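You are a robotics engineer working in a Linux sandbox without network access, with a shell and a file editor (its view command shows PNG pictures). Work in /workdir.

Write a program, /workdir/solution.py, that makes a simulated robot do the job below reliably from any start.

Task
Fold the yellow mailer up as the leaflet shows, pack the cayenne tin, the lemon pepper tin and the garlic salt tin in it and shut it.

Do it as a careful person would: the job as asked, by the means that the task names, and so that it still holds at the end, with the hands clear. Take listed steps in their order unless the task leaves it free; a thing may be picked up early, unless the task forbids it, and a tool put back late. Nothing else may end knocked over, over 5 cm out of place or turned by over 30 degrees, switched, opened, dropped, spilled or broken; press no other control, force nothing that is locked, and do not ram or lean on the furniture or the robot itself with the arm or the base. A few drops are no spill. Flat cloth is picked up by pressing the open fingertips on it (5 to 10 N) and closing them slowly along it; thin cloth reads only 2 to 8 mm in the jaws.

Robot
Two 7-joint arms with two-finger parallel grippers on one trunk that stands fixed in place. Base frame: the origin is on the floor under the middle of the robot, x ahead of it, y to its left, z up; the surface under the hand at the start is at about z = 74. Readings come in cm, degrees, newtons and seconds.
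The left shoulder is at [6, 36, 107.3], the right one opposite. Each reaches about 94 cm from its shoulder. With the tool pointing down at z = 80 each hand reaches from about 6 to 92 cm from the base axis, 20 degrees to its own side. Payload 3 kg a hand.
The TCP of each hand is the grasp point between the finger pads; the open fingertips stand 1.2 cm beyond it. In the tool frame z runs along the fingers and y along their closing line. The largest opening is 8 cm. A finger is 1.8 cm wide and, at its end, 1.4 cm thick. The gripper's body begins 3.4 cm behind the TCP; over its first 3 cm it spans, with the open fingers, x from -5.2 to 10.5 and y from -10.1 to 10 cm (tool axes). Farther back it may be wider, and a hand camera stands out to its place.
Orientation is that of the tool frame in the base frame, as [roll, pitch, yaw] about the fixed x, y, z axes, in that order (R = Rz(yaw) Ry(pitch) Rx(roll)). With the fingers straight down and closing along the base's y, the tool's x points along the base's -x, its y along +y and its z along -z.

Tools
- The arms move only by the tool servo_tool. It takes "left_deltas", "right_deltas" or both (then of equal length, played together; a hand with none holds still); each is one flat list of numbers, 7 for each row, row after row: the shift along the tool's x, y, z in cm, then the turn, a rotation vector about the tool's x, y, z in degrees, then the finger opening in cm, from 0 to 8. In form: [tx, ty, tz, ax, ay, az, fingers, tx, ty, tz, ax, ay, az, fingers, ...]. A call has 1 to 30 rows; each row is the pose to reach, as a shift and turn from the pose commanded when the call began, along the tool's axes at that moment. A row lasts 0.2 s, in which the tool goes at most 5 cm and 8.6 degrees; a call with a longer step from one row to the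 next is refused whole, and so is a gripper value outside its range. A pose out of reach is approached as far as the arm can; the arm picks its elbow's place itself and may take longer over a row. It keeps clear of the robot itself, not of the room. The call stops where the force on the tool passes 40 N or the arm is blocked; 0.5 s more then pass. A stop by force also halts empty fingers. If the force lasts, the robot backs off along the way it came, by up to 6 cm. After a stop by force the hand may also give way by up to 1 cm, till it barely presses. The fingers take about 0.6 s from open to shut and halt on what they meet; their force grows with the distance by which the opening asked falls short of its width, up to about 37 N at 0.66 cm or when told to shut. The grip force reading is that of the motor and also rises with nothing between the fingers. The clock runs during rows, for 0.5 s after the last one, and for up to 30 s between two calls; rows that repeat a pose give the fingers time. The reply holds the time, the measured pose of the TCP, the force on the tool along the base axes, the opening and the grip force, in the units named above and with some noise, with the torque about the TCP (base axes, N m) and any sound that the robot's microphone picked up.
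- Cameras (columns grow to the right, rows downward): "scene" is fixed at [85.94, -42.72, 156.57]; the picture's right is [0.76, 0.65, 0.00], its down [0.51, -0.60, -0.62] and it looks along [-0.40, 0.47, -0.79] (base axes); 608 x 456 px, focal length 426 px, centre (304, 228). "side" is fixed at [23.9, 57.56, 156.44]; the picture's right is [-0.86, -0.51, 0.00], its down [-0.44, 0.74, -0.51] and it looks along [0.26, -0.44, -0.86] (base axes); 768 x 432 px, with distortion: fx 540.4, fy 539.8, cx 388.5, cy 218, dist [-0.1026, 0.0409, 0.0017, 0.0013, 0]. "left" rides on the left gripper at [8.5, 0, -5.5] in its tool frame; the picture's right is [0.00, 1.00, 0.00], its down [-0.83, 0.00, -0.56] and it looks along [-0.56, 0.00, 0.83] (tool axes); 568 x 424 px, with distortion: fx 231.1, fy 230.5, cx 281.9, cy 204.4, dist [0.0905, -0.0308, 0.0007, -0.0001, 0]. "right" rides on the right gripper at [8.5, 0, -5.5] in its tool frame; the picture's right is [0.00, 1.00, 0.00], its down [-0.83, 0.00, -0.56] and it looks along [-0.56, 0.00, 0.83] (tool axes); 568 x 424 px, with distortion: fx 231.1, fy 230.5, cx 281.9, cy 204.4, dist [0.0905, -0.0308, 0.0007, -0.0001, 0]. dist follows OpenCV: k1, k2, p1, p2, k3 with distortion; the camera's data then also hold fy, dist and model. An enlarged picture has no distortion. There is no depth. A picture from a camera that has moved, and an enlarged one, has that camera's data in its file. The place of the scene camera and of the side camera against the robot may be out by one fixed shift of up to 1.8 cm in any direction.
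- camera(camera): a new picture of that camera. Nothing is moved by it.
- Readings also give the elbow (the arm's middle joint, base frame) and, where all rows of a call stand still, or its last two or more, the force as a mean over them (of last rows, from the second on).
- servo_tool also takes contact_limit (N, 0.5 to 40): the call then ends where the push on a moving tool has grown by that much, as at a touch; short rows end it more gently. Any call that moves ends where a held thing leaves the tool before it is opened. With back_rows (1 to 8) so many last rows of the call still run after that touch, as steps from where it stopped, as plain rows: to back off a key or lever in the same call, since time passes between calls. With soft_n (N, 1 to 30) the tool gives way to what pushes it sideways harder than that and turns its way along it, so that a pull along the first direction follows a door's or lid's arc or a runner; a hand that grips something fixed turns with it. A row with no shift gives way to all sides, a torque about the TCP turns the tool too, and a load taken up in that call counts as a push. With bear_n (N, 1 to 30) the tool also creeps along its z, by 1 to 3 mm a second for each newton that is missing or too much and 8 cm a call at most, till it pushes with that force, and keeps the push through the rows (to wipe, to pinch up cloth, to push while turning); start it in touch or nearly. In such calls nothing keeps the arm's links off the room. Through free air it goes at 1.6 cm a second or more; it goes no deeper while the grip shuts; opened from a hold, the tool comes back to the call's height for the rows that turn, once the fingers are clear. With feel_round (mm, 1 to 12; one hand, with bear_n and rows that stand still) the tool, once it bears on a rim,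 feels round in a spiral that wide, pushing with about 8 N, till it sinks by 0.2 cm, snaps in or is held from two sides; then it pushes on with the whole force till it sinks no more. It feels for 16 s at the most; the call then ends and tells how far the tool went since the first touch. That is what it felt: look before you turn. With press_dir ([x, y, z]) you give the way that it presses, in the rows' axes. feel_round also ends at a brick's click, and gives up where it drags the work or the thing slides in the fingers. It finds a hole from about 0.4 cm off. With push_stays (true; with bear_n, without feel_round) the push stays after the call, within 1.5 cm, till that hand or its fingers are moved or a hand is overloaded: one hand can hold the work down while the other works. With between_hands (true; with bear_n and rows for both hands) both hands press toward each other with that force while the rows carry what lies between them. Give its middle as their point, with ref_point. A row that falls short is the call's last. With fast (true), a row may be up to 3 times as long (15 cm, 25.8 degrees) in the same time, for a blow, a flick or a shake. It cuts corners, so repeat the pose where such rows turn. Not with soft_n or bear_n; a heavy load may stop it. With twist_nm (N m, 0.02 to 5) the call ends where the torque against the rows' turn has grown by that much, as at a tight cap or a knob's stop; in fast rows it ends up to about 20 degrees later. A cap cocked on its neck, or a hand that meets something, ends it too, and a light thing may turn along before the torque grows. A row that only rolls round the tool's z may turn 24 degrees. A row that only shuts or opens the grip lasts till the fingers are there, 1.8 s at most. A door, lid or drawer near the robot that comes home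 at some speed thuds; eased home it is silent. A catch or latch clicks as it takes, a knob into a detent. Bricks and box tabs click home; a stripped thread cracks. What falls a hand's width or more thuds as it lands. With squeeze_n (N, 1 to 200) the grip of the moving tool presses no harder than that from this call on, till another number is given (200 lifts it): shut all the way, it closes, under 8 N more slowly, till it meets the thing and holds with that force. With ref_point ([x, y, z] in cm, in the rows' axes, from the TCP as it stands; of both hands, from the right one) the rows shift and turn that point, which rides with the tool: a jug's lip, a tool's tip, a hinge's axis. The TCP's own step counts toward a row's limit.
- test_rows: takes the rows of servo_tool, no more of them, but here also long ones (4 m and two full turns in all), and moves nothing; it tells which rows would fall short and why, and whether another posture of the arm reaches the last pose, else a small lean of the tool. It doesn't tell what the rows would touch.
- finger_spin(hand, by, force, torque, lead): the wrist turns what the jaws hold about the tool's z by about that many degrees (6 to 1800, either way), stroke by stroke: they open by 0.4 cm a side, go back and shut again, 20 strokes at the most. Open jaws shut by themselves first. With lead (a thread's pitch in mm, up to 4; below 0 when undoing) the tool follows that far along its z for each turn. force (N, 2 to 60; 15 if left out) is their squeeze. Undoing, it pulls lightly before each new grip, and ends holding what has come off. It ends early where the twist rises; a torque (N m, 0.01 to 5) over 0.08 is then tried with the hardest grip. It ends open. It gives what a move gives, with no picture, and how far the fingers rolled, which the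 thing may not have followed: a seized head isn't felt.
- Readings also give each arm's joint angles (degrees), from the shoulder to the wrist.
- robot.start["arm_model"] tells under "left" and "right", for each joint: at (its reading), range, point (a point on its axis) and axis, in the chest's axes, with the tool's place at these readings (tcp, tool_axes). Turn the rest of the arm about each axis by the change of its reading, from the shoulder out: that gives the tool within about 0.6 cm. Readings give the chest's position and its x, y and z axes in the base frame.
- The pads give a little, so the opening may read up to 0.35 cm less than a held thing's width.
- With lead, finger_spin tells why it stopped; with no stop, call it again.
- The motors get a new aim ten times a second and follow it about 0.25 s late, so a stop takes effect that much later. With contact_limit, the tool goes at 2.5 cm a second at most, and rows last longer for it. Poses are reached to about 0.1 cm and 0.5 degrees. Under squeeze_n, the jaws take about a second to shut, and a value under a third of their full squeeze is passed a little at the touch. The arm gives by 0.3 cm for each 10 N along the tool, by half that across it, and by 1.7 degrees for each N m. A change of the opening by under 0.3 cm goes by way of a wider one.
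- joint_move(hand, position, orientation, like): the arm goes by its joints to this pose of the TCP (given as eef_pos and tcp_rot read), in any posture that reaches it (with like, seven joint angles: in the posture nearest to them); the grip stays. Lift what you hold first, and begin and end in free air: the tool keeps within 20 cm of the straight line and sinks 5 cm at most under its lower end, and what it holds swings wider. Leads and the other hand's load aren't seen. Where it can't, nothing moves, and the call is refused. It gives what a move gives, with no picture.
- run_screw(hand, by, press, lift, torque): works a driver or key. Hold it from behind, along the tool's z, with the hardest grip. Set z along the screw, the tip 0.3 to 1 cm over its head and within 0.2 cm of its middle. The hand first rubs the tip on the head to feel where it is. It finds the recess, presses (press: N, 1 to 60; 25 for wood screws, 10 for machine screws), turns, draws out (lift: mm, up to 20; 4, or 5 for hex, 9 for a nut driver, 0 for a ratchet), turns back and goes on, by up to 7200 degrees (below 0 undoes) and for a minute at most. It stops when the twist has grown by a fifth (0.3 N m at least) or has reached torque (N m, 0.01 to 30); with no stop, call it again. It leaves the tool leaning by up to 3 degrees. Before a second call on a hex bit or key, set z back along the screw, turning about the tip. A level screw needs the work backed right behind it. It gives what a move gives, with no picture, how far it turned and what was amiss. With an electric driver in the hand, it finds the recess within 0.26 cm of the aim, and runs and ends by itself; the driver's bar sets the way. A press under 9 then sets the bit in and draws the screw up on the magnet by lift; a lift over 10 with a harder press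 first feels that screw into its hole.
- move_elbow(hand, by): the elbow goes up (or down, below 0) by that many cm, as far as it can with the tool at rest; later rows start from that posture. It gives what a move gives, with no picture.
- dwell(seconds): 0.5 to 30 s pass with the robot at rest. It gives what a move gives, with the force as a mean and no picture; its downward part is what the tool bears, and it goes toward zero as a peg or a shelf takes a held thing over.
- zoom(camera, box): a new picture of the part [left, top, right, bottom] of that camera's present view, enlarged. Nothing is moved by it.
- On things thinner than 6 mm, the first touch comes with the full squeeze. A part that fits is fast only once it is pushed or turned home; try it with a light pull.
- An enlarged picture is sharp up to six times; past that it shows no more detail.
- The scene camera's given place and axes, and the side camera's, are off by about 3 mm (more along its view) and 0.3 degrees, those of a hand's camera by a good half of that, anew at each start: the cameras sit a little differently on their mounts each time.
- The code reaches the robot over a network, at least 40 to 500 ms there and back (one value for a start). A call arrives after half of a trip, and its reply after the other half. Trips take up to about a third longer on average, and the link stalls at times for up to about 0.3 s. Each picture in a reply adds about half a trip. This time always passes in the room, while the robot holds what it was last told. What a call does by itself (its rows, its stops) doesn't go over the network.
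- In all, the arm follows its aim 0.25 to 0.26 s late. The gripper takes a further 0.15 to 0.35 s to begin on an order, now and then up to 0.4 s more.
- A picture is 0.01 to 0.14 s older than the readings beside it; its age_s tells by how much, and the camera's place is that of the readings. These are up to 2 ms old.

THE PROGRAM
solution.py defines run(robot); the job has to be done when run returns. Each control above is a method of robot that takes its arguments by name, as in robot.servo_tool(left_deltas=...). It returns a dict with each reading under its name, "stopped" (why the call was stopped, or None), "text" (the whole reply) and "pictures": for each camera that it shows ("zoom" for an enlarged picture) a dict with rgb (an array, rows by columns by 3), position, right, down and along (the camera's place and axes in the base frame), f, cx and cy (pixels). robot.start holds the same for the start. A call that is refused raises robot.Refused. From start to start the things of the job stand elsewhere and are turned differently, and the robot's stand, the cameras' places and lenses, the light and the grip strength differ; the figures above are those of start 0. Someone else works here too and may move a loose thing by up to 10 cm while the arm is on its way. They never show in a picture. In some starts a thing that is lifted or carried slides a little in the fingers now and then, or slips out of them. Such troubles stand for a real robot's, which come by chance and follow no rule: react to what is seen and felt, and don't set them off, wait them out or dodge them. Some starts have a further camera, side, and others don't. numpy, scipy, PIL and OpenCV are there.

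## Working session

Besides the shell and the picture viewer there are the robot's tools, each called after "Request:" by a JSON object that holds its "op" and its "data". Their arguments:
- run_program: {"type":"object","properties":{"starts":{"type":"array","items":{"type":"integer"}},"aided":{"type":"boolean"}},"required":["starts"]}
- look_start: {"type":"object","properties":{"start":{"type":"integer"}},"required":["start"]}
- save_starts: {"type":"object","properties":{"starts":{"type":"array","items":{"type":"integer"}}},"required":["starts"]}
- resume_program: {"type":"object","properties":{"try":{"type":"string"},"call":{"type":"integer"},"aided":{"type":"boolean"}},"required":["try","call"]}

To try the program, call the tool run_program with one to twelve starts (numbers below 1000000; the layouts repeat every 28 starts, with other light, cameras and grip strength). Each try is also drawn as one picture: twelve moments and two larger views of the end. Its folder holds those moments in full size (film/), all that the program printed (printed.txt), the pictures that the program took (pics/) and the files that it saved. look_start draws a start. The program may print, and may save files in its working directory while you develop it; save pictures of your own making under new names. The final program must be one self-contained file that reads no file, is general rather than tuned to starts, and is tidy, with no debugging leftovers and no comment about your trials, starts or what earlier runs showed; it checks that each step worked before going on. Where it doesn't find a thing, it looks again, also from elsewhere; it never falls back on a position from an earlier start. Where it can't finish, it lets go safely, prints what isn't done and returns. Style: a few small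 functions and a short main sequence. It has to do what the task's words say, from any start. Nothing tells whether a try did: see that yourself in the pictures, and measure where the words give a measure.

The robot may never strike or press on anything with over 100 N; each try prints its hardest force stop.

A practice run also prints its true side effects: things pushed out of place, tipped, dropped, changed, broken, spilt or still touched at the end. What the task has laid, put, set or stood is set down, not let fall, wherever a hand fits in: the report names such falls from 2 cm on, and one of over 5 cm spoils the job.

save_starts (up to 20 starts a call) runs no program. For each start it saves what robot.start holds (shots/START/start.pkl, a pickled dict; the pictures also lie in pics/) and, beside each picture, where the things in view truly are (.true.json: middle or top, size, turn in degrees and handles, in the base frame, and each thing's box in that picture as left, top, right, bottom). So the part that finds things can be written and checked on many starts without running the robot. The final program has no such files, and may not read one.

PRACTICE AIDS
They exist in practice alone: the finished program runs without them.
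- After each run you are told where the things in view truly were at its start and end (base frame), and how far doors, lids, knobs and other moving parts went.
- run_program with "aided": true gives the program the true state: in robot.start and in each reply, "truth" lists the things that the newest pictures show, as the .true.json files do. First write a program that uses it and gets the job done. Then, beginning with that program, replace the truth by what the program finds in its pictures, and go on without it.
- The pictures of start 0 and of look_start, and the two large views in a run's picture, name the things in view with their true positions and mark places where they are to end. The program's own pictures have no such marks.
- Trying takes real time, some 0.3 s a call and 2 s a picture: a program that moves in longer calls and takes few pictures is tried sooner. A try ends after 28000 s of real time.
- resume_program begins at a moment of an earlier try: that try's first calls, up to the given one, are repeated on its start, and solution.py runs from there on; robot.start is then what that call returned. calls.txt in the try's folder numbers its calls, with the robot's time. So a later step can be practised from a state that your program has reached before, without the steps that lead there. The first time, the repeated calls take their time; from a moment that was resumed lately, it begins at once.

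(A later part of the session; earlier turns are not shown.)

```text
truly, parts that move: yellow mailer back wall turns from 90 (shut) to 0 (open) degrees: -0 at the start, -0.1 to 144.5 on the way, 91.3 at the end; yellow mailer lid turns from 90 (shut) to 0 (open) degrees: -0 at the start, -57.6 to 91.2 on the way, 91.2 at the end; yellow mailer left back ear turns from 90 (shut) to 0 (open) degrees: 0 at the start, -22.5 to 144.9 on the way, 89.5 at the end; yellow mailer right back ear turns from 90 (shut) to 0 (open) degrees: 0 at the start, -22.5 to 142.7 on the way, 89.5 at the end; yellow mailer left lid wing turns from 90 (shut) to 0 (open) degrees: 0 at the start, -1.5 to 170.2 on the way, 93.3 at the end; yellow mailer right lid wing turns from 90 (shut) to 0 (open) degrees: 0 at the start, 0 to 172 on the way, 93.4 at the end; yellow mailer left outer wall turns from 90 (shut) to 0 (open) degrees: -0 at the start, -0.3 to 89.9 on the way, 89.5 at the end; yellow mailer tuck flap turns from 90 (shut) to 0 (open) degrees: -0 at the start, -0.5 to 115 on the way, 88.3 at the end
The mailer is folded, packed and shut.

start 116: the program ran to its end; ended at 656 s after 322 calls; force stops 1, the hardest at 40 N; side effects: none; picture: runs/101_start116/film.png
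truly, at the start (base frame, cm): yellow mailer middle [49.7, 20.1, 74.1], turned -104.0 degrees; cayenne tin middle [49.2, -13.6, 75.6], turned 179.0 degrees; yellow mailer inside top [50.1, 20.0, 74.3], turned -104.0 degrees; lemon pepper tin middle [48.6, -22.1, 75.6], turned 174.0 degrees; garlic salt tin middle [48.0, -30.6, 75.6], turned -180.0 degrees; yellow mailer front wall middle [41.8, 22.0, 74.1], turned to 0.0 degrees (shut 90.0, open 0.0); yellow mailer left front ear middle [44.7, 33.4, 74.1], turned to -0.0 degrees (shut 90.0, open 0.0); yellow mailer left outer wall middle [52.7, 32.5, 74.1], turned to -0.0 degrees (shut 90.0, open 0.0); yellow mailer back wall middle [57.6, 18.2, 74.1], turned to -0.0 degrees (shut 90.0, open 0.0); yellow mailer left wall top middle [53.5, 35.7, 74.1], turned to -0.0 degrees (shut 90.0, open 0.0); yellow mailer right front ear middle [39.2, 10.6, 74.1], turned to -0.0 degrees (shut 90.0, open 0.0); small teal board middle [48.6, -22.1, 74.4], turned 176.0 degrees; yellow mailer left back ear middle [60.2, 29.6, 74.1], turned to 0.0 degrees (shut 90.0, open 0.0); yellow mailer right outer wall middle [46.7, 7.7, 74.1], turned to -0.0 degrees (shut 90.0, open 0.0); yellow mailer left inner wall middle [54.2, 38.8, 74.1], turned to -0.0 degrees (shut 90.0, open 0.0); yellow mailer right back ear middle [54.6, 6.8, 74.1], turned to 0.0 degrees (shut 90.0, open 0.0)
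truly, at the end (base frame, cm): yellow mailer middle [50.1, 21.5, 74.1], turned -89.0 degrees; cayenne tin middle [50.6, 15.9, 75.1], turned -179.0 degrees; yellow mailer inside top [50.5, 21.6, 74.3], turned -89.0 degrees; lemon pepper tin middle [50.7, 26.6, 75.1], turned -179.0 degrees; garlic salt tin middle [51.0, 21.0, 75.1], turned -180.0 degrees; yellow mailer right wall top middle [50.3, 12.0, 80.1], turned to 89.2 degrees (shut 90.0, open 0.0); yellow mailer left wall top middle [49.9, 31.1, 80.1], turned to 84.8 degrees (shut 90.0, open 0.0); yellow mailer right front ear middle [47.1, 12.0, 77.2], turned to 89.5 degrees (shut 90.0, open 0.0); yellow mailer left front ear middle [46.6, 31.0, 77.2], turned to 89.4 degrees (shut 90.0, open 0.0); yellow mailer right outer wall middle [50.3, 11.7, 77.1], turned to 89.5 degrees (shut 90.0, open 0.0); yellow mailer right lid wing middle [50.4, 12.9, 77.7], turned to 92.0 degrees (shut 90.0, open 0.0); yellow mailer right inner wall middle [50.3, 12.4, 77.2], turned to 90.1 degrees (shut 90.0, open 0.0); yellow mailer left outer wall middle [49.8, 31.4, 77.1], turned to 89.5 degrees (shut 90.0, open 0.0); yellow mailer left inner wall middle [49.9, 30.7, 77.2], turned to 94.4 degrees (shut 90.0, open 0.0); yellow mailer left lid wing middle [50.0, 30.1, 77.7], turned to 93.4 degrees (shut 90.0, open 0.0); yellow mailer right back ear middle [53.1, 12.1, 76.9], turned to 89.4 degrees (shut 90.0, open 0.0)
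truly, parts that move: yellow mailer front wall turns from 90 (shut) to 0 (open) degrees: 0 at the start, 0 to 95.1 on the way, 83.5 at the end; yellow mailer left front ear turns from 90 (shut) to 0 (open) degrees: -0 at the start, -0 to 171.9 on the way, 89.4 at the end; yellow mailer left outer wall turns from 90 (shut) to 0 (open) degrees: -0 at the start, -0 to 90.3 on the way, 89.5 at the end; yellow mailer back wall turns from 90 (shut) to 0 (open) degrees: -0 at the start, -0 to 142.7 on the way, 91.3 at the end; yellow mailer left wall top turns from 90 (shut) to 0 (open) degrees: -0 at the start, -0 to 90.8 on the way, 84.8 at the end; yellow mailer right front ear turns from 90 (shut) to 0 (open) degrees: -0 at the start, -0 to 172 on the way, 89.5 at the end; yellow mailer left back ear turns from 90 (shut) to 0 (open) degrees: 0 at the start, -17.5 to 141.4 on the way, 89.5 at the end; yellow mailer right outer wall turns from 90 (shut) to 0 (open) degrees: -0 at the start, -0 to 90.6 on the way, 89.5 at the end
The mailer is folded, packed and shut.

start 118: the program ran to its end; ended at 396 s after 157 calls; force stops 1, the hardest at 40 N; side effects: none; picture: runs/101_start118/film.png
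truly, at the start (base frame, cm): yellow mailer middle [52.0, 25.0, 74.1], turned -64.0 degrees; cayenne tin middle [86.7, -9.2, 75.6], turned 148.0 degrees; yellow mailer inside top [52.3, 25.2, 74.3], turned -64.0 degrees; lemon pepper tin middle [81.8, -16.2, 75.6], turned 143.0 degrees; garlic salt tin middle [76.9, -23.1, 75.6], turned 149.0 degrees; yellow mailer back wall middle [59.3, 28.6, 74.1], turned to -0.0 degrees (shut 90.0, open 0.0); yellow mailer right back ear middle [64.2, 17.9, 74.1], turned to 0.0 degrees (shut 90.0, open 0.0); yellow mailer right outer wall middle [57.5, 13.5, 74.1], turned to -0.0 degrees (shut 90.0, open 0.0); yellow mailer front wall middle [44.7, 21.5, 74.1], turned to 0.0 degrees (shut 90.0, open 0.0); yellow mailer lid middle [66.4, 32.0, 74.1], turned to -0.0 degrees (shut 90.0, open 0.0); yellow mailer right wall top middle [59.0, 10.6, 74.1], turned to -0.0 degrees (shut 90.0, open 0.0); yellow mailer right front ear middle [49.9, 11.0, 74.1], turned to -0.0 degrees (shut 90.0, open 0.0); yellow mailer right lid wing middle [71.2, 22.3, 74.1], turned to 0.0 degrees (shut 90.0, open 0.0); yellow mailer left back ear middle [54.0, 39.1, 74.1], turned to 0.0 degrees (shut 90.0, open 0.0); yellow mailer left outer wall middle [46.4, 36.6, 74.1], turned to -0.0 degrees (shut 90.0, open 0.0); yellow mailer right inner wall middle [60.4, 7.7, 74.1], turned to -0.0 degrees (shut 90.0, open 0.0)
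truly, at the end (base frame, cm): yellow mailer middle [49.9, 29.8, 74.1], turned -86.0 degrees; cayenne tin middle [86.7, -9.2, 75.6], turned 148.0 degrees; yellow mailer inside top [50.3, 29.9, 74.3], turned -86.0 degrees; lemon pepper tin middle [81.8, -16.2, 75.6], turned 143.0 degrees; garlic salt tin middle [76.9, -23.1, 75.6], turned 149.0 degrees; yellow mailer right lid wing middle [57.6, 20.8, 85.2], turned to 67.6 degrees (shut 90.0, open 0.0); yellow mailer right inner wall middle [50.6, 19.2, 80.0], turned to 63.9 degrees (shut 90.0, open 0.0); yellow mailer tuck flap middle [63.0, 30.7, 90.2], turned to -0.5 degrees (shut 90.0, open 0.0); yellow mailer left wall top middle [49.3, 39.3, 80.1], turned to 87.7 degrees (shut 90.0, open 0.0); yellow mailer left lid wing middle [57.9, 41.2, 84.1], turned to -1.2 degrees (shut 90.0, open 0.0); yellow mailer right wall top middle [50.8, 16.4, 79.1], turned to 52.0 degrees (shut 90.0, open 0.0); yellow mailer lid middle [58.5, 30.4, 84.1], turned to -30.2 degrees (shut 90.0, open 0.0); yellow mailer right front ear middle [47.3, 19.9, 77.2], turned to 84.7 degrees (shut 90.0, open 0.0); yellow mailer left front ear middle [46.0, 39.1, 77.2], turned to 89.4 degrees (shut 90.0, open 0.0); yellow mailer left inner wall middle [49.3, 39.0, 77.2], turned to 91.6 degrees (shut 90.0, open 0.0); yellow mailer right back ear middle [53.7, 20.2, 77.2], turned to 81.7 degrees (shut 90.0, open 0.0)
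truly, parts that move: yellow mailer back wall turns from 90 (shut) to 0 (open) degrees: -0 at the start, -0.2 to 144 on the way, 84.3 at the end; yellow mailer right back ear turns from 90 (shut) to 0 (open) degrees: 0 at the start, -21.1 to 141.6 on the way, 81.7 at the end; yellow mailer right outer wall turns from 90 (shut) to 0 (open) degrees: -0 at the start, -0 to 90.6 on the way, 88.6 at the end; yellow mailer front wall turns from 90 (shut) to 0 (open) degrees: 0 at the start, 0 to 97.2 on the way, 82.9 at the end; yellow mailer lid turns from 90 (shut) to 0 (open) degrees: -0 at the start, -56.8 to 30.3 on the way, -30.2 at the end; yellow mailer right wall top turns from 90 (shut) to 0 (open) degrees: -0 at the start, -0 to 92.8 on the way, 52 at the end; yellow mailer right front ear turns from 90 (shut) to 0 (open) degrees: -0 at the start, -0 to 171.8 on the way, 84.7 at the end; yellow mailer right lid wing turns from 90 (shut) to 0 (open) degrees: 0 at the start, 0 to 130.2 on the way, 67.6 at the end
Stopped: a move was stopped: stopped in row 5 (right hand): the force on the tool passed its limit at 40 N (the readings are from after the stop); the commanded pose is now the measured one. Not done: fold the mailer, pack the cayenne tin, pack the lemon pepper tin, pack the garlic salt tin, shut the lid.

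start 122: the program ran to its end; ended at 728 s after 322 calls; force stops 0; side effects: none; picture: runs/101_start122/film.png
truly, at the start (base frame, cm): yellow mailer middle [48.5, 20.6, 74.1], turned -105.0 degrees; cayenne tin middle [71.1, -7.5, 75.6], turned 161.0 degrees; yellow mailer inside top [48.9, 20.5, 74.3], turned -105.0 degrees; lemon pepper tin middle [67.9, -15.4, 75.6], turned 156.0 degrees; garlic salt tin middle [64.6, -23.2, 75.6], turned 162.0 degrees; yellow mailer left back ear middle [59.2, 29.9, 74.1], turned to 0.0 degrees (shut 90.0, open 0.0); yellow mailer left lid wing middle [66.8, 27.0, 74.1], turned to 0.0 degrees (shut 90.0, open 0.0); yellow mailer left outer wall middle [51.8, 32.9, 74.1], turned to -0.0 degrees (shut 90.0, open 0.0); yellow mailer left wall top middle [52.6, 36.1, 74.1], turned to -0.0 degrees (shut 90.0, open 0.0); yellow mailer left inner wall middle [53.4, 39.2, 74.1], turned to -0.0 degrees (shut 90.0, open 0.0); yellow mailer back wall middle [56.4, 18.5, 74.1], turned to -0.0 degrees (shut 90.0, open 0.0); yellow mailer lid middle [64.0, 16.5, 74.1], turned to -0.0 degrees (shut 90.0, open 0.0); small teal board middle [67.9, -15.4, 74.4], turned 158.0 degrees; yellow mailer tuck flap middle [71.4, 14.6, 74.1], turned to -0.0 degrees (shut 90.0, open 0.0); yellow mailer leaflet middle [90.0, 25.5, 87.3], turned -94.0 degrees; yellow mailer left front ear middle [43.8, 33.9, 74.1], turned to -0.0 degrees (shut 90.0, open 0.0)
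truly, at the end (base frame, cm): yellow mailer middle [49.8, 21.4, 74.1], turned -90.0 degrees; yellow mailer inside top [50.2, 21.4, 74.3], turned -90.0 degrees; garlic salt tin middle [50.3, 21.4, 75.1], turned 179.0 degrees; yellow mailer right wall top middle [49.8, 11.9, 80.0], turned to 93.6 degrees (shut 90.0, open 0.0); yellow mailer left wall top middle [49.8, 30.9, 80.1], turned to 86.5 degrees (shut 90.0, open 0.0); yellow mailer right front ear middle [46.6, 11.9, 77.2], turned to 89.4 degrees (shut 90.0, open 0.0); yellow mailer right outer wall middle [49.8, 11.5, 77.1], turned to 89.6 degrees (shut 90.0, open 0.0); yellow mailer left front ear middle [46.7, 30.9, 77.2], turned to 89.4 degrees (shut 90.0, open 0.0); yellow mailer right lid wing middle [49.9, 12.8, 77.7], turned to 94.2 degrees (shut 90.0, open 0.0); yellow mailer right inner wall middle [49.8, 12.2, 77.1], turned to 85.7 degrees (shut 90.0, open 0.0); yellow mailer left outer wall middle [49.8, 31.2, 77.1], turned to 89.5 degrees (shut 90.0, open 0.0); yellow mailer right back ear middle [52.6, 11.9, 76.9], turned to 89.5 degrees (shut 90.0, open 0.0); yellow mailer left lid wing middle [49.9, 30.1, 77.7], turned to 89.3 degrees (shut 90.0, open 0.0); yellow mailer left inner wall middle [49.8, 30.5, 77.2], turned to 92.8 degrees (shut 90.0, open 0.0); yellow mailer left back ear middle [52.7, 30.9, 76.9], turned to 89.5 degrees (shut 90.0, open 0.0); yellow mailer lid middle [49.8, 21.4, 79.8], turned to 91.2 degrees (shut 90.0, open 0.0)
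truly, parts that move: yellow mailer left back ear turns from 90 (shut) to 0 (open) degrees: 0 at the start, -19.9 to 142.7 on the way, 89.5 at the end; yellow mailer left lid wing turns from 90 (shut) to 0 (open) degrees: 0 at the start, 0 to 163.3 on the way, 89.3 at the end; yellow mailer left outer wall turns from 90 (shut) to 0 (open) degrees: -0 at the start, -0 to 90.4 on the way, 89.5 at the end; yellow mailer left wall top turns from 90 (shut) to 0 (open) degrees: -0 at the start, -0 to 91.9 on the way, 86.5 at the end; yellow mailer left inner wall turns from 90 (shut) to 0 (open) degrees: -0 at the start, -0 to 112.1 on the way, 92.8 at the end; yellow mailer back wall turns from 90 (shut) to 0 (open) degrees: -0 at the start, -0 to 143.6 on the way, 91.3 at the end; yellow mailer lid turns from 90 (shut) to 0 (open) degrees: -0 at the start, -56.6 to 91.4 on the way, 91.2 at the end; yellow mailer tuck flap turns from 90 (shut) to 0 (open) degrees: -0 at the start, -0.5 to 114.9 on the way, 88.2 at the end
The mailer is folded, packed and shut.

start 124: the program ran to its end; ended at 641 s after 333 calls; force stops 0; side effects: none; picture: runs/101_start124/film.png
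truly, at the start (base frame, cm): yellow mailer middle [50.3, 18.9, 74.1], turned -89.0 degrees; cayenne tin middle [80.7, -22.1, 75.6], turned 90.0 degrees; yellow mailer inside top [50.7, 18.9, 74.3], turned -89.0 degrees; lemon pepper tin middle [72.2, -21.7, 75.6], turned 85.0 degrees; garlic salt tin middle [63.7, -21.3, 75.6], turned 91.0 degrees; yellow mailer back wall middle [58.5, 19.0, 74.1], turned to -0.0 degrees (shut 90.0, open 0.0); yellow mailer front wall middle [42.3, 18.7, 74.1], turned to 0.0 degrees (shut 90.0, open 0.0); yellow mailer left outer wall middle [50.1, 31.7, 74.1], turned to -0.0 degrees (shut 90.0, open 0.0); yellow mailer left back ear middle [58.1, 30.7, 74.1], turned to 0.0 degrees (shut 90.0, open 0.0); yellow mailer left front ear middle [42.2, 30.5, 74.1], turned to -0.0 degrees (shut 90.0, open 0.0); yellow mailer left wall top middle [50.1, 35.0, 74.1], turned to -0.0 degrees (shut 90.0, open 0.0); yellow mailer lid middle [66.4, 19.1, 74.1], turned to -0.0 degrees (shut 90.0, open 0.0); yellow mailer right back ear middle [58.5, 7.3, 74.1], turned to 0.0 degrees (shut 90.0, open 0.0); yellow mailer right outer wall middle [50.6, 6.1, 74.1], turned to -0.0 degrees (shut 90.0, open 0.0); yellow mailer left lid wing middle [66.2, 30.0, 74.1], turned to 0.0 degrees (shut 90.0, open 0.0); yellow mailer left inner wall middle [50.0, 38.1, 74.1], turned to -0.0 degrees (shut 90.0, open 0.0)
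truly, at the end (base frame, cm): yellow mailer middle [49.8, 21.2, 74.1], turned -89.0 degrees; cayenne tin middle [50.4, 15.7, 75.1], turned 0.0 degrees; yellow mailer inside top [50.2, 21.2, 74.3], turned -89.0 degrees; lemon pepper tin middle [50.5, 26.3, 75.1], turned 1.0 degrees; garlic salt tin middle [50.3, 21.1, 75.1], turned 0.0 degrees; yellow mailer right wall top middle [50.0, 11.7, 80.0], turned to 91.5 degrees (shut 90.0, open 0.0); yellow mailer left wall top middle [49.7, 30.7, 80.1], turned to 81.5 degrees (shut 90.0, open 0.0); yellow mailer right front ear middle [46.8, 11.7, 77.2], turned to 89.5 degrees (shut 90.0, open 0.0); yellow mailer right outer wall middle [50.0, 11.3, 77.1], turned to 89.5 degrees (shut 90.0, open 0.0); yellow mailer left front ear middle [46.5, 30.7, 77.2], turned to 89.4 degrees (shut 90.0, open 0.0); yellow mailer right lid wing middle [50.0, 12.5, 77.7], turned to 90.8 degrees (shut 90.0, open 0.0); yellow mailer right inner wall middle [50.0, 12.1, 77.2], turned to 87.8 degrees (shut 90.0, open 0.0); yellow mailer left outer wall middle [49.7, 31.1, 77.1], turned to 89.6 degrees (shut 90.0, open 0.0); yellow mailer left inner wall middle [49.7, 30.3, 77.3], turned to 97.7 degrees (shut 90.0, open 0.0); yellow mailer right back ear middle [52.8, 11.7, 76.9], turned to 89.4 degrees (shut 90.0, open 0.0); yellow mailer left lid wing middle [49.8, 29.8, 77.7], turned to 92.5 degrees (shut 90.0, open 0.0)
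truly, parts that move: yellow mailer back wall turns from 90 (shut) to 0 (open) degrees: -0 at the start, -0 to 144.3 on the way, 91.3 at the end; yellow mailer front wall turns from 90 (shut) to 0 (open) degrees: 0 at the start, 0 to 97.4 on the way, 84 at the end; yellow mailer left outer wall turns from 90 (shut) to 0 (open) degrees: -0 at the start, -0.5 to 90.4 on the way, 89.6 at the end; yellow mailer left back ear turns from 90 (shut) to 0 (open) degrees: 0 at the start, -22 to 142.1 on the way, 89.5 at the end; yellow mailer left front ear turns from 90 (shut) to 0 (open) degrees: -0 at the start, -0 to 171.3 on the way, 89.4 at the end; yellow mailer left wall top turns from 90 (shut) to 0 (open) degrees: -0 at the start, -0 to 84.3 on the way, 81.5 at the end; yellow mailer lid turns from 90 (shut) to 0 (open) degrees: -0 at the start, -57.2 to 91 on the way, 90.9 at the end; yellow mailer right back ear turns from 90 (shut) to 0 (open) degrees: 0 at the start, -22 to 146.7 on the way, 89.4 at the end
The mailer is folded, packed and shut.

start 125: the program ran to its end; ended at 643 s after 324 calls; force stops 1, the hardest at 40 N; side effects: none; picture: runs/101_start125/film.png
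truly, at the start (base frame, cm): yellow mailer middle [61.4, 17.6, 74.1], turned 72.0 degrees; cayenne tin middle [48.3, -11.9, 75.6], turned -169.0 degrees; yellow mailer inside top [61.0, 17.7, 74.3], turned 72.0 degrees; lemon pepper tin middle [49.6, -20.3, 75.6], turned -174.0 degrees; garlic salt tin middle [50.8, -28.7, 75.6], turned -168.0 degrees; small teal board middle [49.6, -20.3, 74.4], turned -172.0 degrees; yellow mailer back wall middle [53.7, 20.1, 74.1], turned to -0.0 degrees (shut 90.0, open 0.0); yellow mailer right back ear middle [57.4, 31.2, 74.1], turned to 0.0 degrees (shut 90.0, open 0.0); yellow mailer right outer wall middle [65.3, 29.8, 74.1], turned to -0.0 degrees (shut 90.0, open 0.0); yellow mailer lid middle [46.1, 22.5, 74.1], turned to -0.0 degrees (shut 90.0, open 0.0); yellow mailer front wall middle [69.1, 15.1, 74.1], turned to 0.0 degrees (shut 90.0, open 0.0); yellow mailer right wall top middle [66.3, 32.9, 74.1], turned to -0.0 degrees (shut 90.0, open 0.0); yellow mailer right lid wing middle [49.5, 32.9, 74.1], turned to 0.0 degrees (shut 90.0, open 0.0); yellow mailer right front ear middle [72.6, 26.3, 74.1], turned to -0.0 degrees (shut 90.0, open 0.0); yellow mailer left back ear middle [50.2, 8.9, 74.1], turned to 0.0 degrees (shut 90.0, open 0.0); yellow mailer right inner wall middle [67.3, 35.9, 74.1], turned to -0.0 degrees (shut 90.0, open 0.0)
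truly, at the end (base frame, cm): yellow mailer middle [49.8, 21.4, 74.1], turned -90.0 degrees; cayenne tin middle [50.2, 16.3, 75.1], turned -179.0 degrees; yellow mailer inside top [50.2, 21.4, 74.3], turned -90.0 degrees; lemon pepper tin middle [50.2, 26.5, 75.1], turned 180.0 degrees; yellow mailer right wall top middle [49.8, 11.9, 80.0], turned to 92.5 degrees (shut 90.0, open 0.0); yellow mailer left wall top middle [49.7, 31.0, 80.1], turned to 85.8 degrees (shut 90.0, open 0.0); yellow mailer right front ear middle [46.6, 11.9, 77.2], turned to 89.5 degrees (shut 90.0, open 0.0); yellow mailer right outer wall middle [49.8, 11.6, 77.1], turned to 89.5 degrees (shut 90.0, open 0.0); yellow mailer left front ear middle [46.5, 30.9, 77.2], turned to 89.4 degrees (shut 90.0, open 0.0); yellow mailer right lid wing middle [49.9, 12.8, 77.8], turned to 91.6 degrees (shut 90.0, open 0.0); yellow mailer right inner wall middle [49.8, 12.3, 77.2], turned to 86.8 degrees (shut 90.0, open 0.0); yellow mailer left outer wall middle [49.7, 31.3, 77.1], turned to 89.5 degrees (shut 90.0, open 0.0); yellow mailer right back ear middle [52.7, 11.9, 76.9], turned to 89.4 degrees (shut 90.0, open 0.0); yellow mailer left inner wall middle [49.7, 30.6, 77.2], turned to 93.5 degrees (shut 90.0, open 0.0); yellow mailer left lid wing middle [49.8, 30.0, 77.8], turned to 93.7 degrees (shut 90.0, open 0.0); yellow mailer left back ear middle [52.5, 31.0, 76.9], turned to 89.5 degrees (shut 90.0, open 0.0)
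truly, parts that move: yellow mailer back wall turns from 90 (shut) to 0 (open) degrees: -0 at the start, -0 to 144 on the way, 91.3 at the end; yellow mailer right back ear turns from 90 (shut) to 0 (open) degrees: 0 at the start, -21.2 to 141.2 on the way, 89.4 at the end; yellow mailer right outer wall turns from 90 (shut) to 0 (open) degrees: -0 at the start, -0 to 90.5 on the way, 89.5 at the end; yellow mailer lid turns from 90 (shut) to 0 (open) degrees: -0 at the start, -56.8 to 90.1 on the way, 90 at the end; yellow mailer front wall turns from 90 (shut) to 0 (open) degrees: 0 at the start, 0 to 96.9 on the way, 84.4 at the end; yellow mailer right wall top turns from 90 (shut) to 0 (open) degrees: -0 at the start, -0 to 92.5 on the way, 92.5 at the end; yellow mailer right lid wing turns from 90 (shut) to 0 (open) degrees: 0 at the start, 0 to 172 on the way, 91.6 at the end; yellow mailer right front ear turns from 90 (shut) to 0 (open) degrees: -0 at the start, -0 to 172 on the way, 89.5 at the end
The mailer is folded, packed and shut.

start 127: the program ran to its end; ended at 609 s after 320 calls; force stops 0; side effects: none; picture: runs/101_start127/film.png
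truly, at the start (base frame, cm): yellow mailer middle [59.5, 17.7, 74.1], turned -27.0 degrees; cayenne tin middle [49.4, -32.9, 75.6], turned 12.0 degrees; yellow mailer inside top [59.7, 18.0, 74.3], turned -27.0 degrees; lemon pepper tin middle [48.0, -24.5, 75.6], turned 7.0 degrees; garlic salt tin middle [46.6, -16.1, 75.6], turned 13.0 degrees; small teal board middle [48.0, -24.5, 74.4], turned 9.0 degrees; yellow mailer back wall middle [63.1, 24.9, 74.1], turned to -0.0 degrees (shut 90.0, open 0.0); yellow mailer left back ear middle [52.6, 30.0, 74.1], turned to 0.0 degrees (shut 90.0, open 0.0); yellow mailer left outer wall middle [48.0, 23.4, 74.1], turned to -0.0 degrees (shut 90.0, open 0.0); yellow mailer front wall middle [55.9, 10.4, 74.1], turned to 0.0 degrees (shut 90.0, open 0.0); yellow mailer lid middle [66.7, 32.0, 74.1], turned to -0.0 degrees (shut 90.0, open 0.0); yellow mailer left wall top middle [45.1, 24.9, 74.1], turned to -0.0 degrees (shut 90.0, open 0.0); yellow mailer left front ear middle [45.4, 15.8, 74.1], turned to -0.0 degrees (shut 90.0, open 0.0); yellow mailer right back ear middle [73.5, 19.5, 74.1], turned to 0.0 degrees (shut 90.0, open 0.0); yellow mailer right outer wall middle [70.9, 11.9, 74.1], turned to -0.0 degrees (shut 90.0, open 0.0); yellow mailer left lid wing middle [57.0, 36.9, 74.1], turned to 0.0 degrees (shut 90.0, open 0.0)
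truly, at the end (base frame, cm): yellow mailer middle [49.9, 21.1, 74.1], turned -90.0 degrees; cayenne tin middle [50.4, 15.8, 75.1], turned 1.0 degrees; yellow mailer inside top [50.3, 21.1, 74.3], turned -90.0 degrees; lemon pepper tin middle [50.4, 26.6, 75.1], turned -2.0 degrees; garlic salt tin middle [50.5, 21.0, 75.1], turned 0.0 degrees; yellow mailer right wall top middle [50.0, 11.6, 80.1], turned to 89.4 degrees (shut 90.0, open 0.0); yellow mailer left wall top middle [49.9, 30.6, 80.1], turned to 86.4 degrees (shut 90.0, open 0.0); yellow mailer right front ear middle [46.8, 11.6, 77.2], turned to 89.4 degrees (shut 90.0, open 0.0); yellow mailer right outer wall middle [50.0, 11.3, 77.1], turned to 89.5 degrees (shut 90.0, open 0.0); yellow mailer left front ear middle [46.7, 30.6, 77.2], turned to 89.4 degrees (shut 90.0, open 0.0); yellow mailer right lid wing middle [50.0, 12.4, 77.7], turned to 90.9 degrees (shut 90.0, open 0.0); yellow mailer right inner wall middle [50.0, 12.0, 77.2], turned to 89.9 degrees (shut 90.0, open 0.0); yellow mailer left outer wall middle [49.9, 31.0, 77.1], turned to 89.5 degrees (shut 90.0, open 0.0); yellow mailer left lid wing middle [50.0, 29.8, 77.7], turned to 90.6 degrees (shut 90.0, open 0.0); yellow mailer left inner wall middle [49.9, 30.3, 77.2], turned to 92.9 degrees (shut 90.0, open 0.0); yellow mailer right back ear middle [52.8, 11.6, 76.9], turned to 89.4 degrees (shut 90.0, open 0.0)
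truly, parts that move: yellow mailer back wall turns from 90 (shut) to 0 (open) degrees: -0 at the start, -0 to 144.6 on the way, 91.3 at the end; yellow mailer left back ear turns from 90 (shut) to 0 (open) degrees: 0 at the start, -22.8 to 142.7 on the way, 89.5 at the end; yellow mailer left outer wall turns from 90 (shut) to 0 (open) degrees: -0 at the start, -0.1 to 90.4 on the way, 89.5 at the end; yellow mailer front wall turns from 90 (shut) to 0 (open) degrees: 0 at the start, 0 to 95.8 on the way, 83.6 at the end; yellow mailer lid turns from 90 (shut) to 0 (open) degrees: -0 at the start, -57.8 to 90.7 on the way, 90.6 at the end; yellow mailer left wall top turns from 90 (shut) to 0 (open) degrees: -0 at the start, -0.4 to 91.2 on the way, 86.4 at the end; yellow mailer left front ear turns from 90 (shut) to 0 (open) degrees: -0 at the start, -0 to 172 on the way, 89.4 at the end; yellow mailer right back ear turns from 90 (shut) to 0 (open) degrees: 0 at the start, -22.8 to 142 on the way, 89.4 at the end
The mailer is folded, packed and shut.

start 129: the program ran to its end; ended at 660 s after 325 calls; force stops 0; side effects: none; picture: runs/101_start129/film.png
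truly, at the start (base frame, cm): yellow mailer middle [60.5, 14.9, 74.1], turned 81.0 degrees; cayenne tin middle [81.9, -23.7, 75.6], turned 83.0 degrees; yellow mailer inside top [60.2, 15.0, 74.3], turned 81.0 degrees; lemon pepper tin middle [73.5, -22.3, 75.6], turned 78.0 degrees; garlic salt tin middle [65.1, -20.9, 75.6], turned 84.0 degrees; yellow mailer front wall middle [68.5, 13.6, 74.1], turned to 0.0 degrees (shut 90.0, open 0.0); yellow mailer right front ear middle [70.3, 25.2, 74.1], turned to -0.0 degrees (shut 90.0, open 0.0); yellow mailer right outer wall middle [62.6, 27.5, 74.1], turned to -0.0 degrees (shut 90.0, open 0.0); yellow mailer right wall top middle [63.2, 30.8, 74.1], turned to -0.0 degrees (shut 90.0, open 0.0); yellow mailer back wall middle [52.5, 16.2, 74.1], turned to -0.0 degrees (shut 90.0, open 0.0); yellow mailer right back ear middle [54.6, 27.8, 74.1], turned to 0.0 degrees (shut 90.0, open 0.0); yellow mailer right inner wall middle [63.7, 33.9, 74.1], turned to -0.0 degrees (shut 90.0, open 0.0); yellow mailer leaflet middle [88.9, 17.4, 87.3], turned -104.0 degrees; yellow mailer left front ear middle [66.5, 2.0, 74.1], turned to -0.0 degrees (shut 90.0, open 0.0); yellow mailer left outer wall middle [58.4, 2.3, 74.1], turned to -0.0 degrees (shut 90.0, open 0.0); yellow mailer lid middle [44.7, 17.5, 74.1], turned to -0.0 degrees (shut 90.0, open 0.0)
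truly, at the end (base frame, cm): yellow mailer middle [49.9, 21.7, 74.1], turned -90.0 degrees; cayenne tin middle [50.5, 16.6, 75.1], turned -1.0 degrees; yellow mailer inside top [50.3, 21.7, 74.3], turned -90.0 degrees; lemon pepper tin middle [50.2, 26.8, 75.1], turned 1.0 degrees; garlic salt tin middle [50.7, 21.7, 75.1], turned 0.0 degrees; yellow mailer right wall top middle [50.0, 12.2, 80.0], turned to 92.7 degrees (shut 90.0, open 0.0); yellow mailer left wall top middle [49.8, 31.2, 80.1], turned to 80.9 degrees (shut 90.0, open 0.0); yellow mailer right front ear middle [46.8, 12.2, 77.2], turned to 89.4 degrees (shut 90.0, open 0.0); yellow mailer right outer wall middle [50.0, 11.8, 77.1], turned to 89.5 degrees (shut 90.0, open 0.0); yellow mailer left front ear middle [46.6, 31.2, 77.2], turned to 89.4 degrees (shut 90.0, open 0.0); yellow mailer right lid wing middle [50.0, 13.0, 77.7], turned to 90.4 degrees (shut 90.0, open 0.0); yellow mailer right inner wall middle [49.9, 12.6, 77.2], turned to 86.5 degrees (shut 90.0, open 0.0); yellow mailer left outer wall middle [49.8, 31.5, 77.1], turned to 89.6 degrees (shut 90.0, open 0.0); yellow mailer left inner wall middle [49.8, 30.8, 77.3], turned to 98.3 degrees (shut 90.0, open 0.0); yellow mailer left lid wing middle [49.9, 30.3, 77.7], turned to 93.1 degrees (shut 90.0, open 0.0); yellow mailer left back ear middle [52.6, 31.2, 76.9], turned to 89.5 degrees (shut 90.0, open 0.0)
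truly, parts that move: yellow mailer front wall turns from 90 (shut) to 0 (open) degrees: 0 at the start, 0 to 97.2 on the way, 84.4 at the end; yellow mailer right front ear turns from 90 (shut) to 0 (open) degrees: -0 at the start, -0 to 169.6 on the way, 89.4 at the end; yellow mailer right outer wall turns from 90 (shut) to 0 (open) degrees: -0 at the start, -0 to 90.5 on the way, 89.5 at the end; yellow mailer right wall top turns from 90 (shut) to 0 (open) degrees: -0 at the start, -0 to 92.8 on the way, 92.7 at the end; yellow mailer back wall turns from 90 (shut) to 0 (open) degrees: -0 at the start, -0 to 144.7 on the way, 91.3 at the end; yellow mailer right back ear turns from 90 (shut) to 0 (open) degrees: 0 at the start, -23.2 to 141.8 on the way, 89.4 at the end; yellow mailer right inner wall turns from 90 (shut) to 0 (open) degrees: -0 at the start, -0 to 110.3 on the way, 86.5 at the end; yellow mailer left front ear turns from 90 (shut) to 0 (open) degrees: -0 at the start, -0 to 171.9 on the way, 89.4 at the end
The mailer is folded, packed and shut.

start 130: the program ran to its end; ended at 684 s after 339 calls; force stops 1, the hardest at 40 N; side effects: none; picture: runs/101_start130/film.png
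truly, at the start (base frame, cm): yellow mailer middle [54.1, 3.0, 74.2], turned -62.0 degrees; cayenne tin middle [51.1, -36.7, 75.7], turned -3.0 degrees; yellow mailer inside top [54.4, 3.2, 74.3], turned -62.0 degrees; lemon pepper tin middle [52.0, -28.3, 75.7], turned -8.0 degrees; garlic salt tin middle [52.9, -19.8, 75.7], turned -2.0 degrees; yellow mailer front wall middle [46.9, -0.8, 74.2], turned to 0.0 degrees (shut 90.0, open 0.0); yellow mailer left front ear middle [41.5, 9.6, 74.2], turned to 0.0 degrees (shut 90.0, open 0.0); yellow mailer left outer wall middle [48.1, 14.3, 74.2], turned to -0.0 degrees (shut 90.0, open 0.0); small teal board middle [52.0, -28.3, 74.4], turned -6.0 degrees; yellow mailer left wall top middle [46.5, 17.2, 74.2], turned to -0.0 degrees (shut 90.0, open 0.0); yellow mailer back wall middle [61.2, 6.8, 74.2], turned to -0.0 degrees (shut 90.0, open 0.0); yellow mailer left back ear middle [55.6, 17.1, 74.2], turned to -0.0 degrees (shut 90.0, open 0.0); yellow mailer left inner wall middle [45.0, 20.0, 74.2], turned to -0.0 degrees (shut 90.0, open 0.0); yellow mailer right front ear middle [52.6, -11.1, 74.2], turned to -0.0 degrees (shut 90.0, open 0.0); yellow mailer right outer wall middle [60.1, -8.3, 74.2], turned to -0.0 degrees (shut 90.0, open 0.0); yellow mailer right back ear middle [66.6, -3.6, 74.2], turned to -0.0 degrees (shut 90.0, open 0.0)
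truly, at the end (base frame, cm): yellow mailer middle [50.0, 21.6, 74.1], turned -90.0 degrees; cayenne tin middle [50.4, 16.2, 75.1], turned -1.0 degrees; yellow mailer inside top [50.4, 21.6, 74.3], turned -90.0 degrees; lemon pepper tin middle [50.5, 26.9, 75.1], turned -2.0 degrees; garlic salt tin middle [50.4, 21.6, 75.1], turned 0.0 degrees; yellow mailer right wall top middle [50.0, 12.1, 80.0], turned to 91.6 degrees (shut 90.0, open 0.0); yellow mailer left wall top middle [50.0, 31.2, 80.1], turned to 82.7 degrees (shut 90.0, open 0.0); yellow mailer right front ear middle [46.8, 12.1, 77.2], turned to 89.4 degrees (shut 90.0, open 0.0); yellow mailer left front ear middle [46.8, 31.2, 77.2], turned to 89.4 degrees (shut 90.0, open 0.0); yellow mailer right outer wall middle [50.0, 11.8, 77.1], turned to 89.5 degrees (shut 90.0, open 0.0); yellow mailer right lid wing middle [50.1, 13.0, 77.7], turned to 90.9 degrees (shut 90.0, open 0.0); yellow mailer right inner wall middle [50.0, 12.5, 77.2], turned to 87.7 degrees (shut 90.0, open 0.0); yellow mailer left outer wall middle [50.0, 31.5, 77.1], turned to 89.6 degrees (shut 90.0, open 0.0); yellow mailer left inner wall middle [50.0, 30.8, 77.3], turned to 96.5 degrees (shut 90.0, open 0.0); yellow mailer left lid wing middle [50.1, 30.2, 77.7], turned to 92.6 degrees (shut 90.0, open 0.0); yellow mailer right back ear middle [52.8, 12.1, 76.9], turned to 89.5 degrees (shut 90.0, open 0.0)
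truly, parts that move: yellow mailer front wall turns from 90 (shut) to 0 (open) degrees: 0 at the start, 0 to 96.5 on the way, 84.1 at the end; yellow mailer left front ear turns from 90 (shut) to 0 (open) degrees: 0 at the start, 0 to 169 on the way, 89.4 at the end; yellow mailer left outer wall turns from 90 (shut) to 0 (open) degrees: -0 at the start, -1.7 to 90.4 on the way, 89.6 at the end; yellow mailer left wall top turns from 90 (shut) to 0 (open) degrees: -0 at the start, -1.7 to 86.2 on the way, 82.7 at the end; yellow mailer back wall turns from 90 (shut) to 0 (open) degrees: -0 at the start, -0.1 to 144.6 on the way, 91.3 at the end; yellow mailer left back ear turns from 90 (shut) to 0 (open) degrees: -0 at the start, -22.8 to 146.5 on the way, 89.5 at the end; yellow mailer left inner wall turns from 90 (shut) to 0 (open) degrees: -0 at the start, -0 to 110.3 on the way, 96.5 at the end; yellow mailer right front ear turns from 90 (shut) to 0 (open) degrees: -0 at the start, -0 to 170.2 on the way, 89.4 at the end
The mailer is folded, packed and shut.

start 131: the program ran to its end; ended at 684 s after 324 calls; force stops 0; side effects: cayenne tin was let fall 4 cm into its place; picture: runs/101_start131/film.png
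truly, at the start (base frame, cm): yellow mailer middle [36.8, 10.3, 74.1], turned -103.0 degrees; cayenne tin middle [70.5, -13.0, 75.6], turned 100.0 degrees; yellow mailer inside top [37.2, 10.2, 74.3], turned -103.0 degrees; lemon pepper tin middle [62.1, -14.0, 75.6], turned 95.0 degrees; garlic salt tin middle [53.6, -15.0, 75.6], turned 101.0 degrees; small teal board middle [62.1, -14.0, 74.4], turned 97.0 degrees; yellow mailer left back ear middle [47.2, 20.0, 74.1], turned to 0.0 degrees (shut 90.0, open 0.0); yellow mailer left lid wing middle [54.9, 17.3, 74.1], turned to 0.0 degrees (shut 90.0, open 0.0); yellow mailer back wall middle [44.8, 8.5, 74.1], turned to -0.0 degrees (shut 90.0, open 0.0); yellow mailer lid middle [52.5, 6.7, 74.1], turned to -0.0 degrees (shut 90.0, open 0.0); yellow mailer left outer wall middle [39.7, 22.8, 74.1], turned to -0.0 degrees (shut 90.0, open 0.0); yellow mailer left wall top middle [40.4, 26.0, 74.1], turned to -0.0 degrees (shut 90.0, open 0.0); yellow mailer right lid wing middle [50.1, -3.9, 74.1], turned to 0.0 degrees (shut 90.0, open 0.0); yellow mailer left inner wall middle [41.1, 29.1, 74.1], turned to -0.0 degrees (shut 90.0, open 0.0); yellow mailer leaflet middle [77.4, 22.7, 87.3], turned -101.0 degrees; yellow mailer tuck flap middle [59.9, 5.1, 74.1], turned to -0.0 degrees (shut 90.0, open 0.0)
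truly, at the end (base frame, cm): yellow mailer middle [46.0, 23.0, 74.1], turned -85.0 degrees; cayenne tin middle [46.6, 17.0, 75.1], turned 2.0 degrees; yellow mailer inside top [46.3, 23.0, 74.3], turned -85.0 degrees; lemon pepper tin middle [46.2, 28.4, 75.1], turned 5.0 degrees; garlic salt tin middle [46.4, 22.9, 75.1], turned 5.0 degrees; yellow mailer right wall top middle [46.8, 13.5, 80.0], turned to 90.6 degrees (shut 90.0, open 0.0); yellow mailer left wall top middle [45.1, 32.5, 80.1], turned to 86.2 degrees (shut 90.0, open 0.0); yellow mailer right front ear middle [43.6, 13.3, 77.2], turned to 89.5 degrees (shut 90.0, open 0.0); yellow mailer right outer wall middle [46.8, 13.2, 77.1], turned to 89.5 degrees (shut 90.0, open 0.0); yellow mailer left front ear middle [41.9, 32.2, 77.2], turned to 89.4 degrees (shut 90.0, open 0.0); yellow mailer right lid wing middle [46.8, 14.3, 77.8], turned to 88.9 degrees (shut 90.0, open 0.0); yellow mailer right inner wall middle [46.8, 13.9, 77.2], turned to 88.7 degrees (shut 90.0, open 0.0); yellow mailer left outer wall middle [45.1, 32.8, 77.1], turned to 89.5 degrees (shut 90.0, open 0.0); yellow mailer left lid wing middle [45.2, 31.6, 77.8], turned to 91.6 degrees (shut 90.0, open 0.0); yellow mailer left inner wall middle [45.1, 32.1, 77.2], turned to 93.1 degrees (shut 90.0, open 0.0); yellow mailer right back ear middle [49.6, 13.8, 76.9], turned to 89.4 degrees (shut 90.0, open 0.0)
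truly, parts that move: yellow mailer left back ear turns from 90 (shut) to 0 (open) degrees: 0 at the start, -21.9 to 144.2 on the way, 89.5 at the end; yellow mailer left lid wing turns from 90 (shut) to 0 (open) degrees: 0 at the start, -1.5 to 166.6 on the way, 91.6 at the end; yellow mailer back wall turns from 90 (shut) to 0 (open) degrees: -0 at the start, -0 to 144.2 on the way, 91.3 at the end; yellow mailer lid turns from 90 (shut) to 0 (open) degrees: -0 at the start, -57.3 to 90 on the way, 89.9 at the end; yellow mailer left outer wall turns from 90 (shut) to 0 (open) degrees: -0 at the start, -0 to 90.4 on the way, 89.5 at the end; yellow mailer left wall top turns from 90 (shut) to 0 (open) degrees: -0 at the start, -0 to 89.7 on the way, 86.2 at the end; yellow mailer right lid wing turns from 90 (shut) to 0 (open) degrees: 0 at the start, 0 to 165.8 on the way, 88.9 at the end; yellow mailer left inner wall turns from 90 (shut) to 0 (open) degrees: -0 at the start, -0 to 109.8 on the way, 93.1 at the end
The mailer is folded, packed and shut.
```

View /workdir/runs/101_start118/film.png

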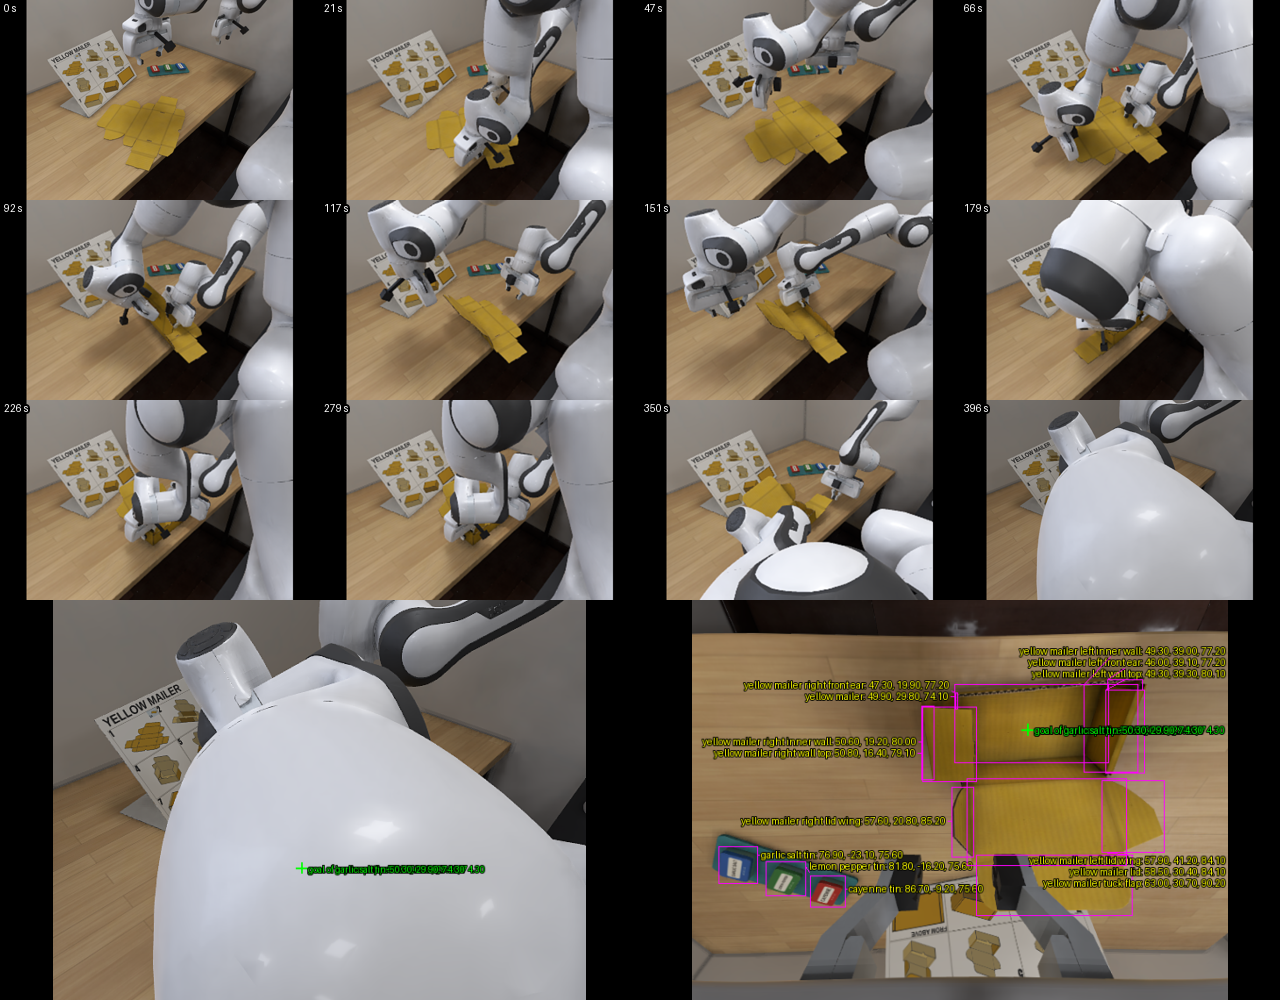

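```bash
cd /workdir; wc runs/101_start118/calls.txt; tail -62 runs/101_start118/calls.txt | cut -c1-260; ls runs/101_start118/pics | grep png | tail -8; cat mk.sh; cat full.txt; ls src
```

```text
 157  628 3374 runs/101_start118/calls.txt
96 220.4 s servo_tool
97 222.6 s servo_tool
98 225.6 s servo_tool
99 234.3 s servo_tool
100 243.0 s servo_tool
101 252.7 s servo_tool
102 255.3 s servo_tool
103 263.7 s servo_tool
104 266.4 s servo_tool
105 279.2 s servo_tool
106 280.3 s servo_tool
107 283.3 s servo_tool
108 284.9 s servo_tool
109 290.7 s servo_tool
110 291.6 s servo_tool
111 293.8 s servo_tool
112 296.2 s servo_tool
113 297.5 s servo_tool
114 301.5 s servo_tool
115 303.1 s servo_tool
116 305.3 s servo_tool
117 307.3 s servo_tool
118 308.9 s servo_tool
119 310.9 s servo_tool
120 312.1 s servo_tool
121 314.5 s servo_tool
122 316.3 s servo_tool
123 318.7 s servo_tool
124 319.9 s servo_tool
125 320.2 s camera
126 322.4 s servo_tool
127 323.4 s servo_tool
128 328.4 s servo_tool
129 332.1 s servo_tool
130 333.9 s servo_tool
131 338.9 s servo_tool
132 342.9 s servo_tool
133 344.9 s servo_tool
134 347.1 s move_elbow
135 348.4 s servo_tool
136 350.1 s servo_tool
137 351.9 s servo_tool
138 353.9 s servo_tool
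139 354.9 s servo_tool
140 357.3 s servo_tool
141 360.1 s servo_tool
142 360.4 s camera
143 362.6 s servo_tool
144 364.6 s servo_tool
145 366.0 s servo_tool
146 368.4 s servo_tool
147 371.8 s servo_tool
148 375.1 s servo_tool
149 376.6 s servo_tool
150 380.2 s servo_tool
151 381.3 s servo_tool
152 383.0 s servo_tool
153 385.4 s servo_tool
154 387.6 s servo_tool
155 390.6 s servo_tool
156 392.9 s servo_tool
157 396.1 s servo_tool
040_left.png
044_left.png
075_right.png
077_right.png
097_left.png
118_left.png
158_right.png
177_right.png
#!/bin/bash
# mk.sh [dev] : src/*.py (+ dev tail + stdin) -> solution.py
cd /workdir; cat src/[0-9]*.py > solution.py
[ "$1" = dev ] && cat dev.py - >> solution.py
python3 -m py_compile solution.py
def job(rig):
    site=mksite(rig); fold_mailer(rig,site)
    for t in TINS: pack_tin(rig,site,*t)
    VERB.update(['hold_down','swing_lid'])
    shut_lid(rig,site); snap(rig); say('DONE',rig.reply['time'])
def run(robot): dev_run(robot,job)
1_base.py
2_arm.py
3_see.py
4_flat.py
5_fold.py
6_pack.py
7_main.py
```

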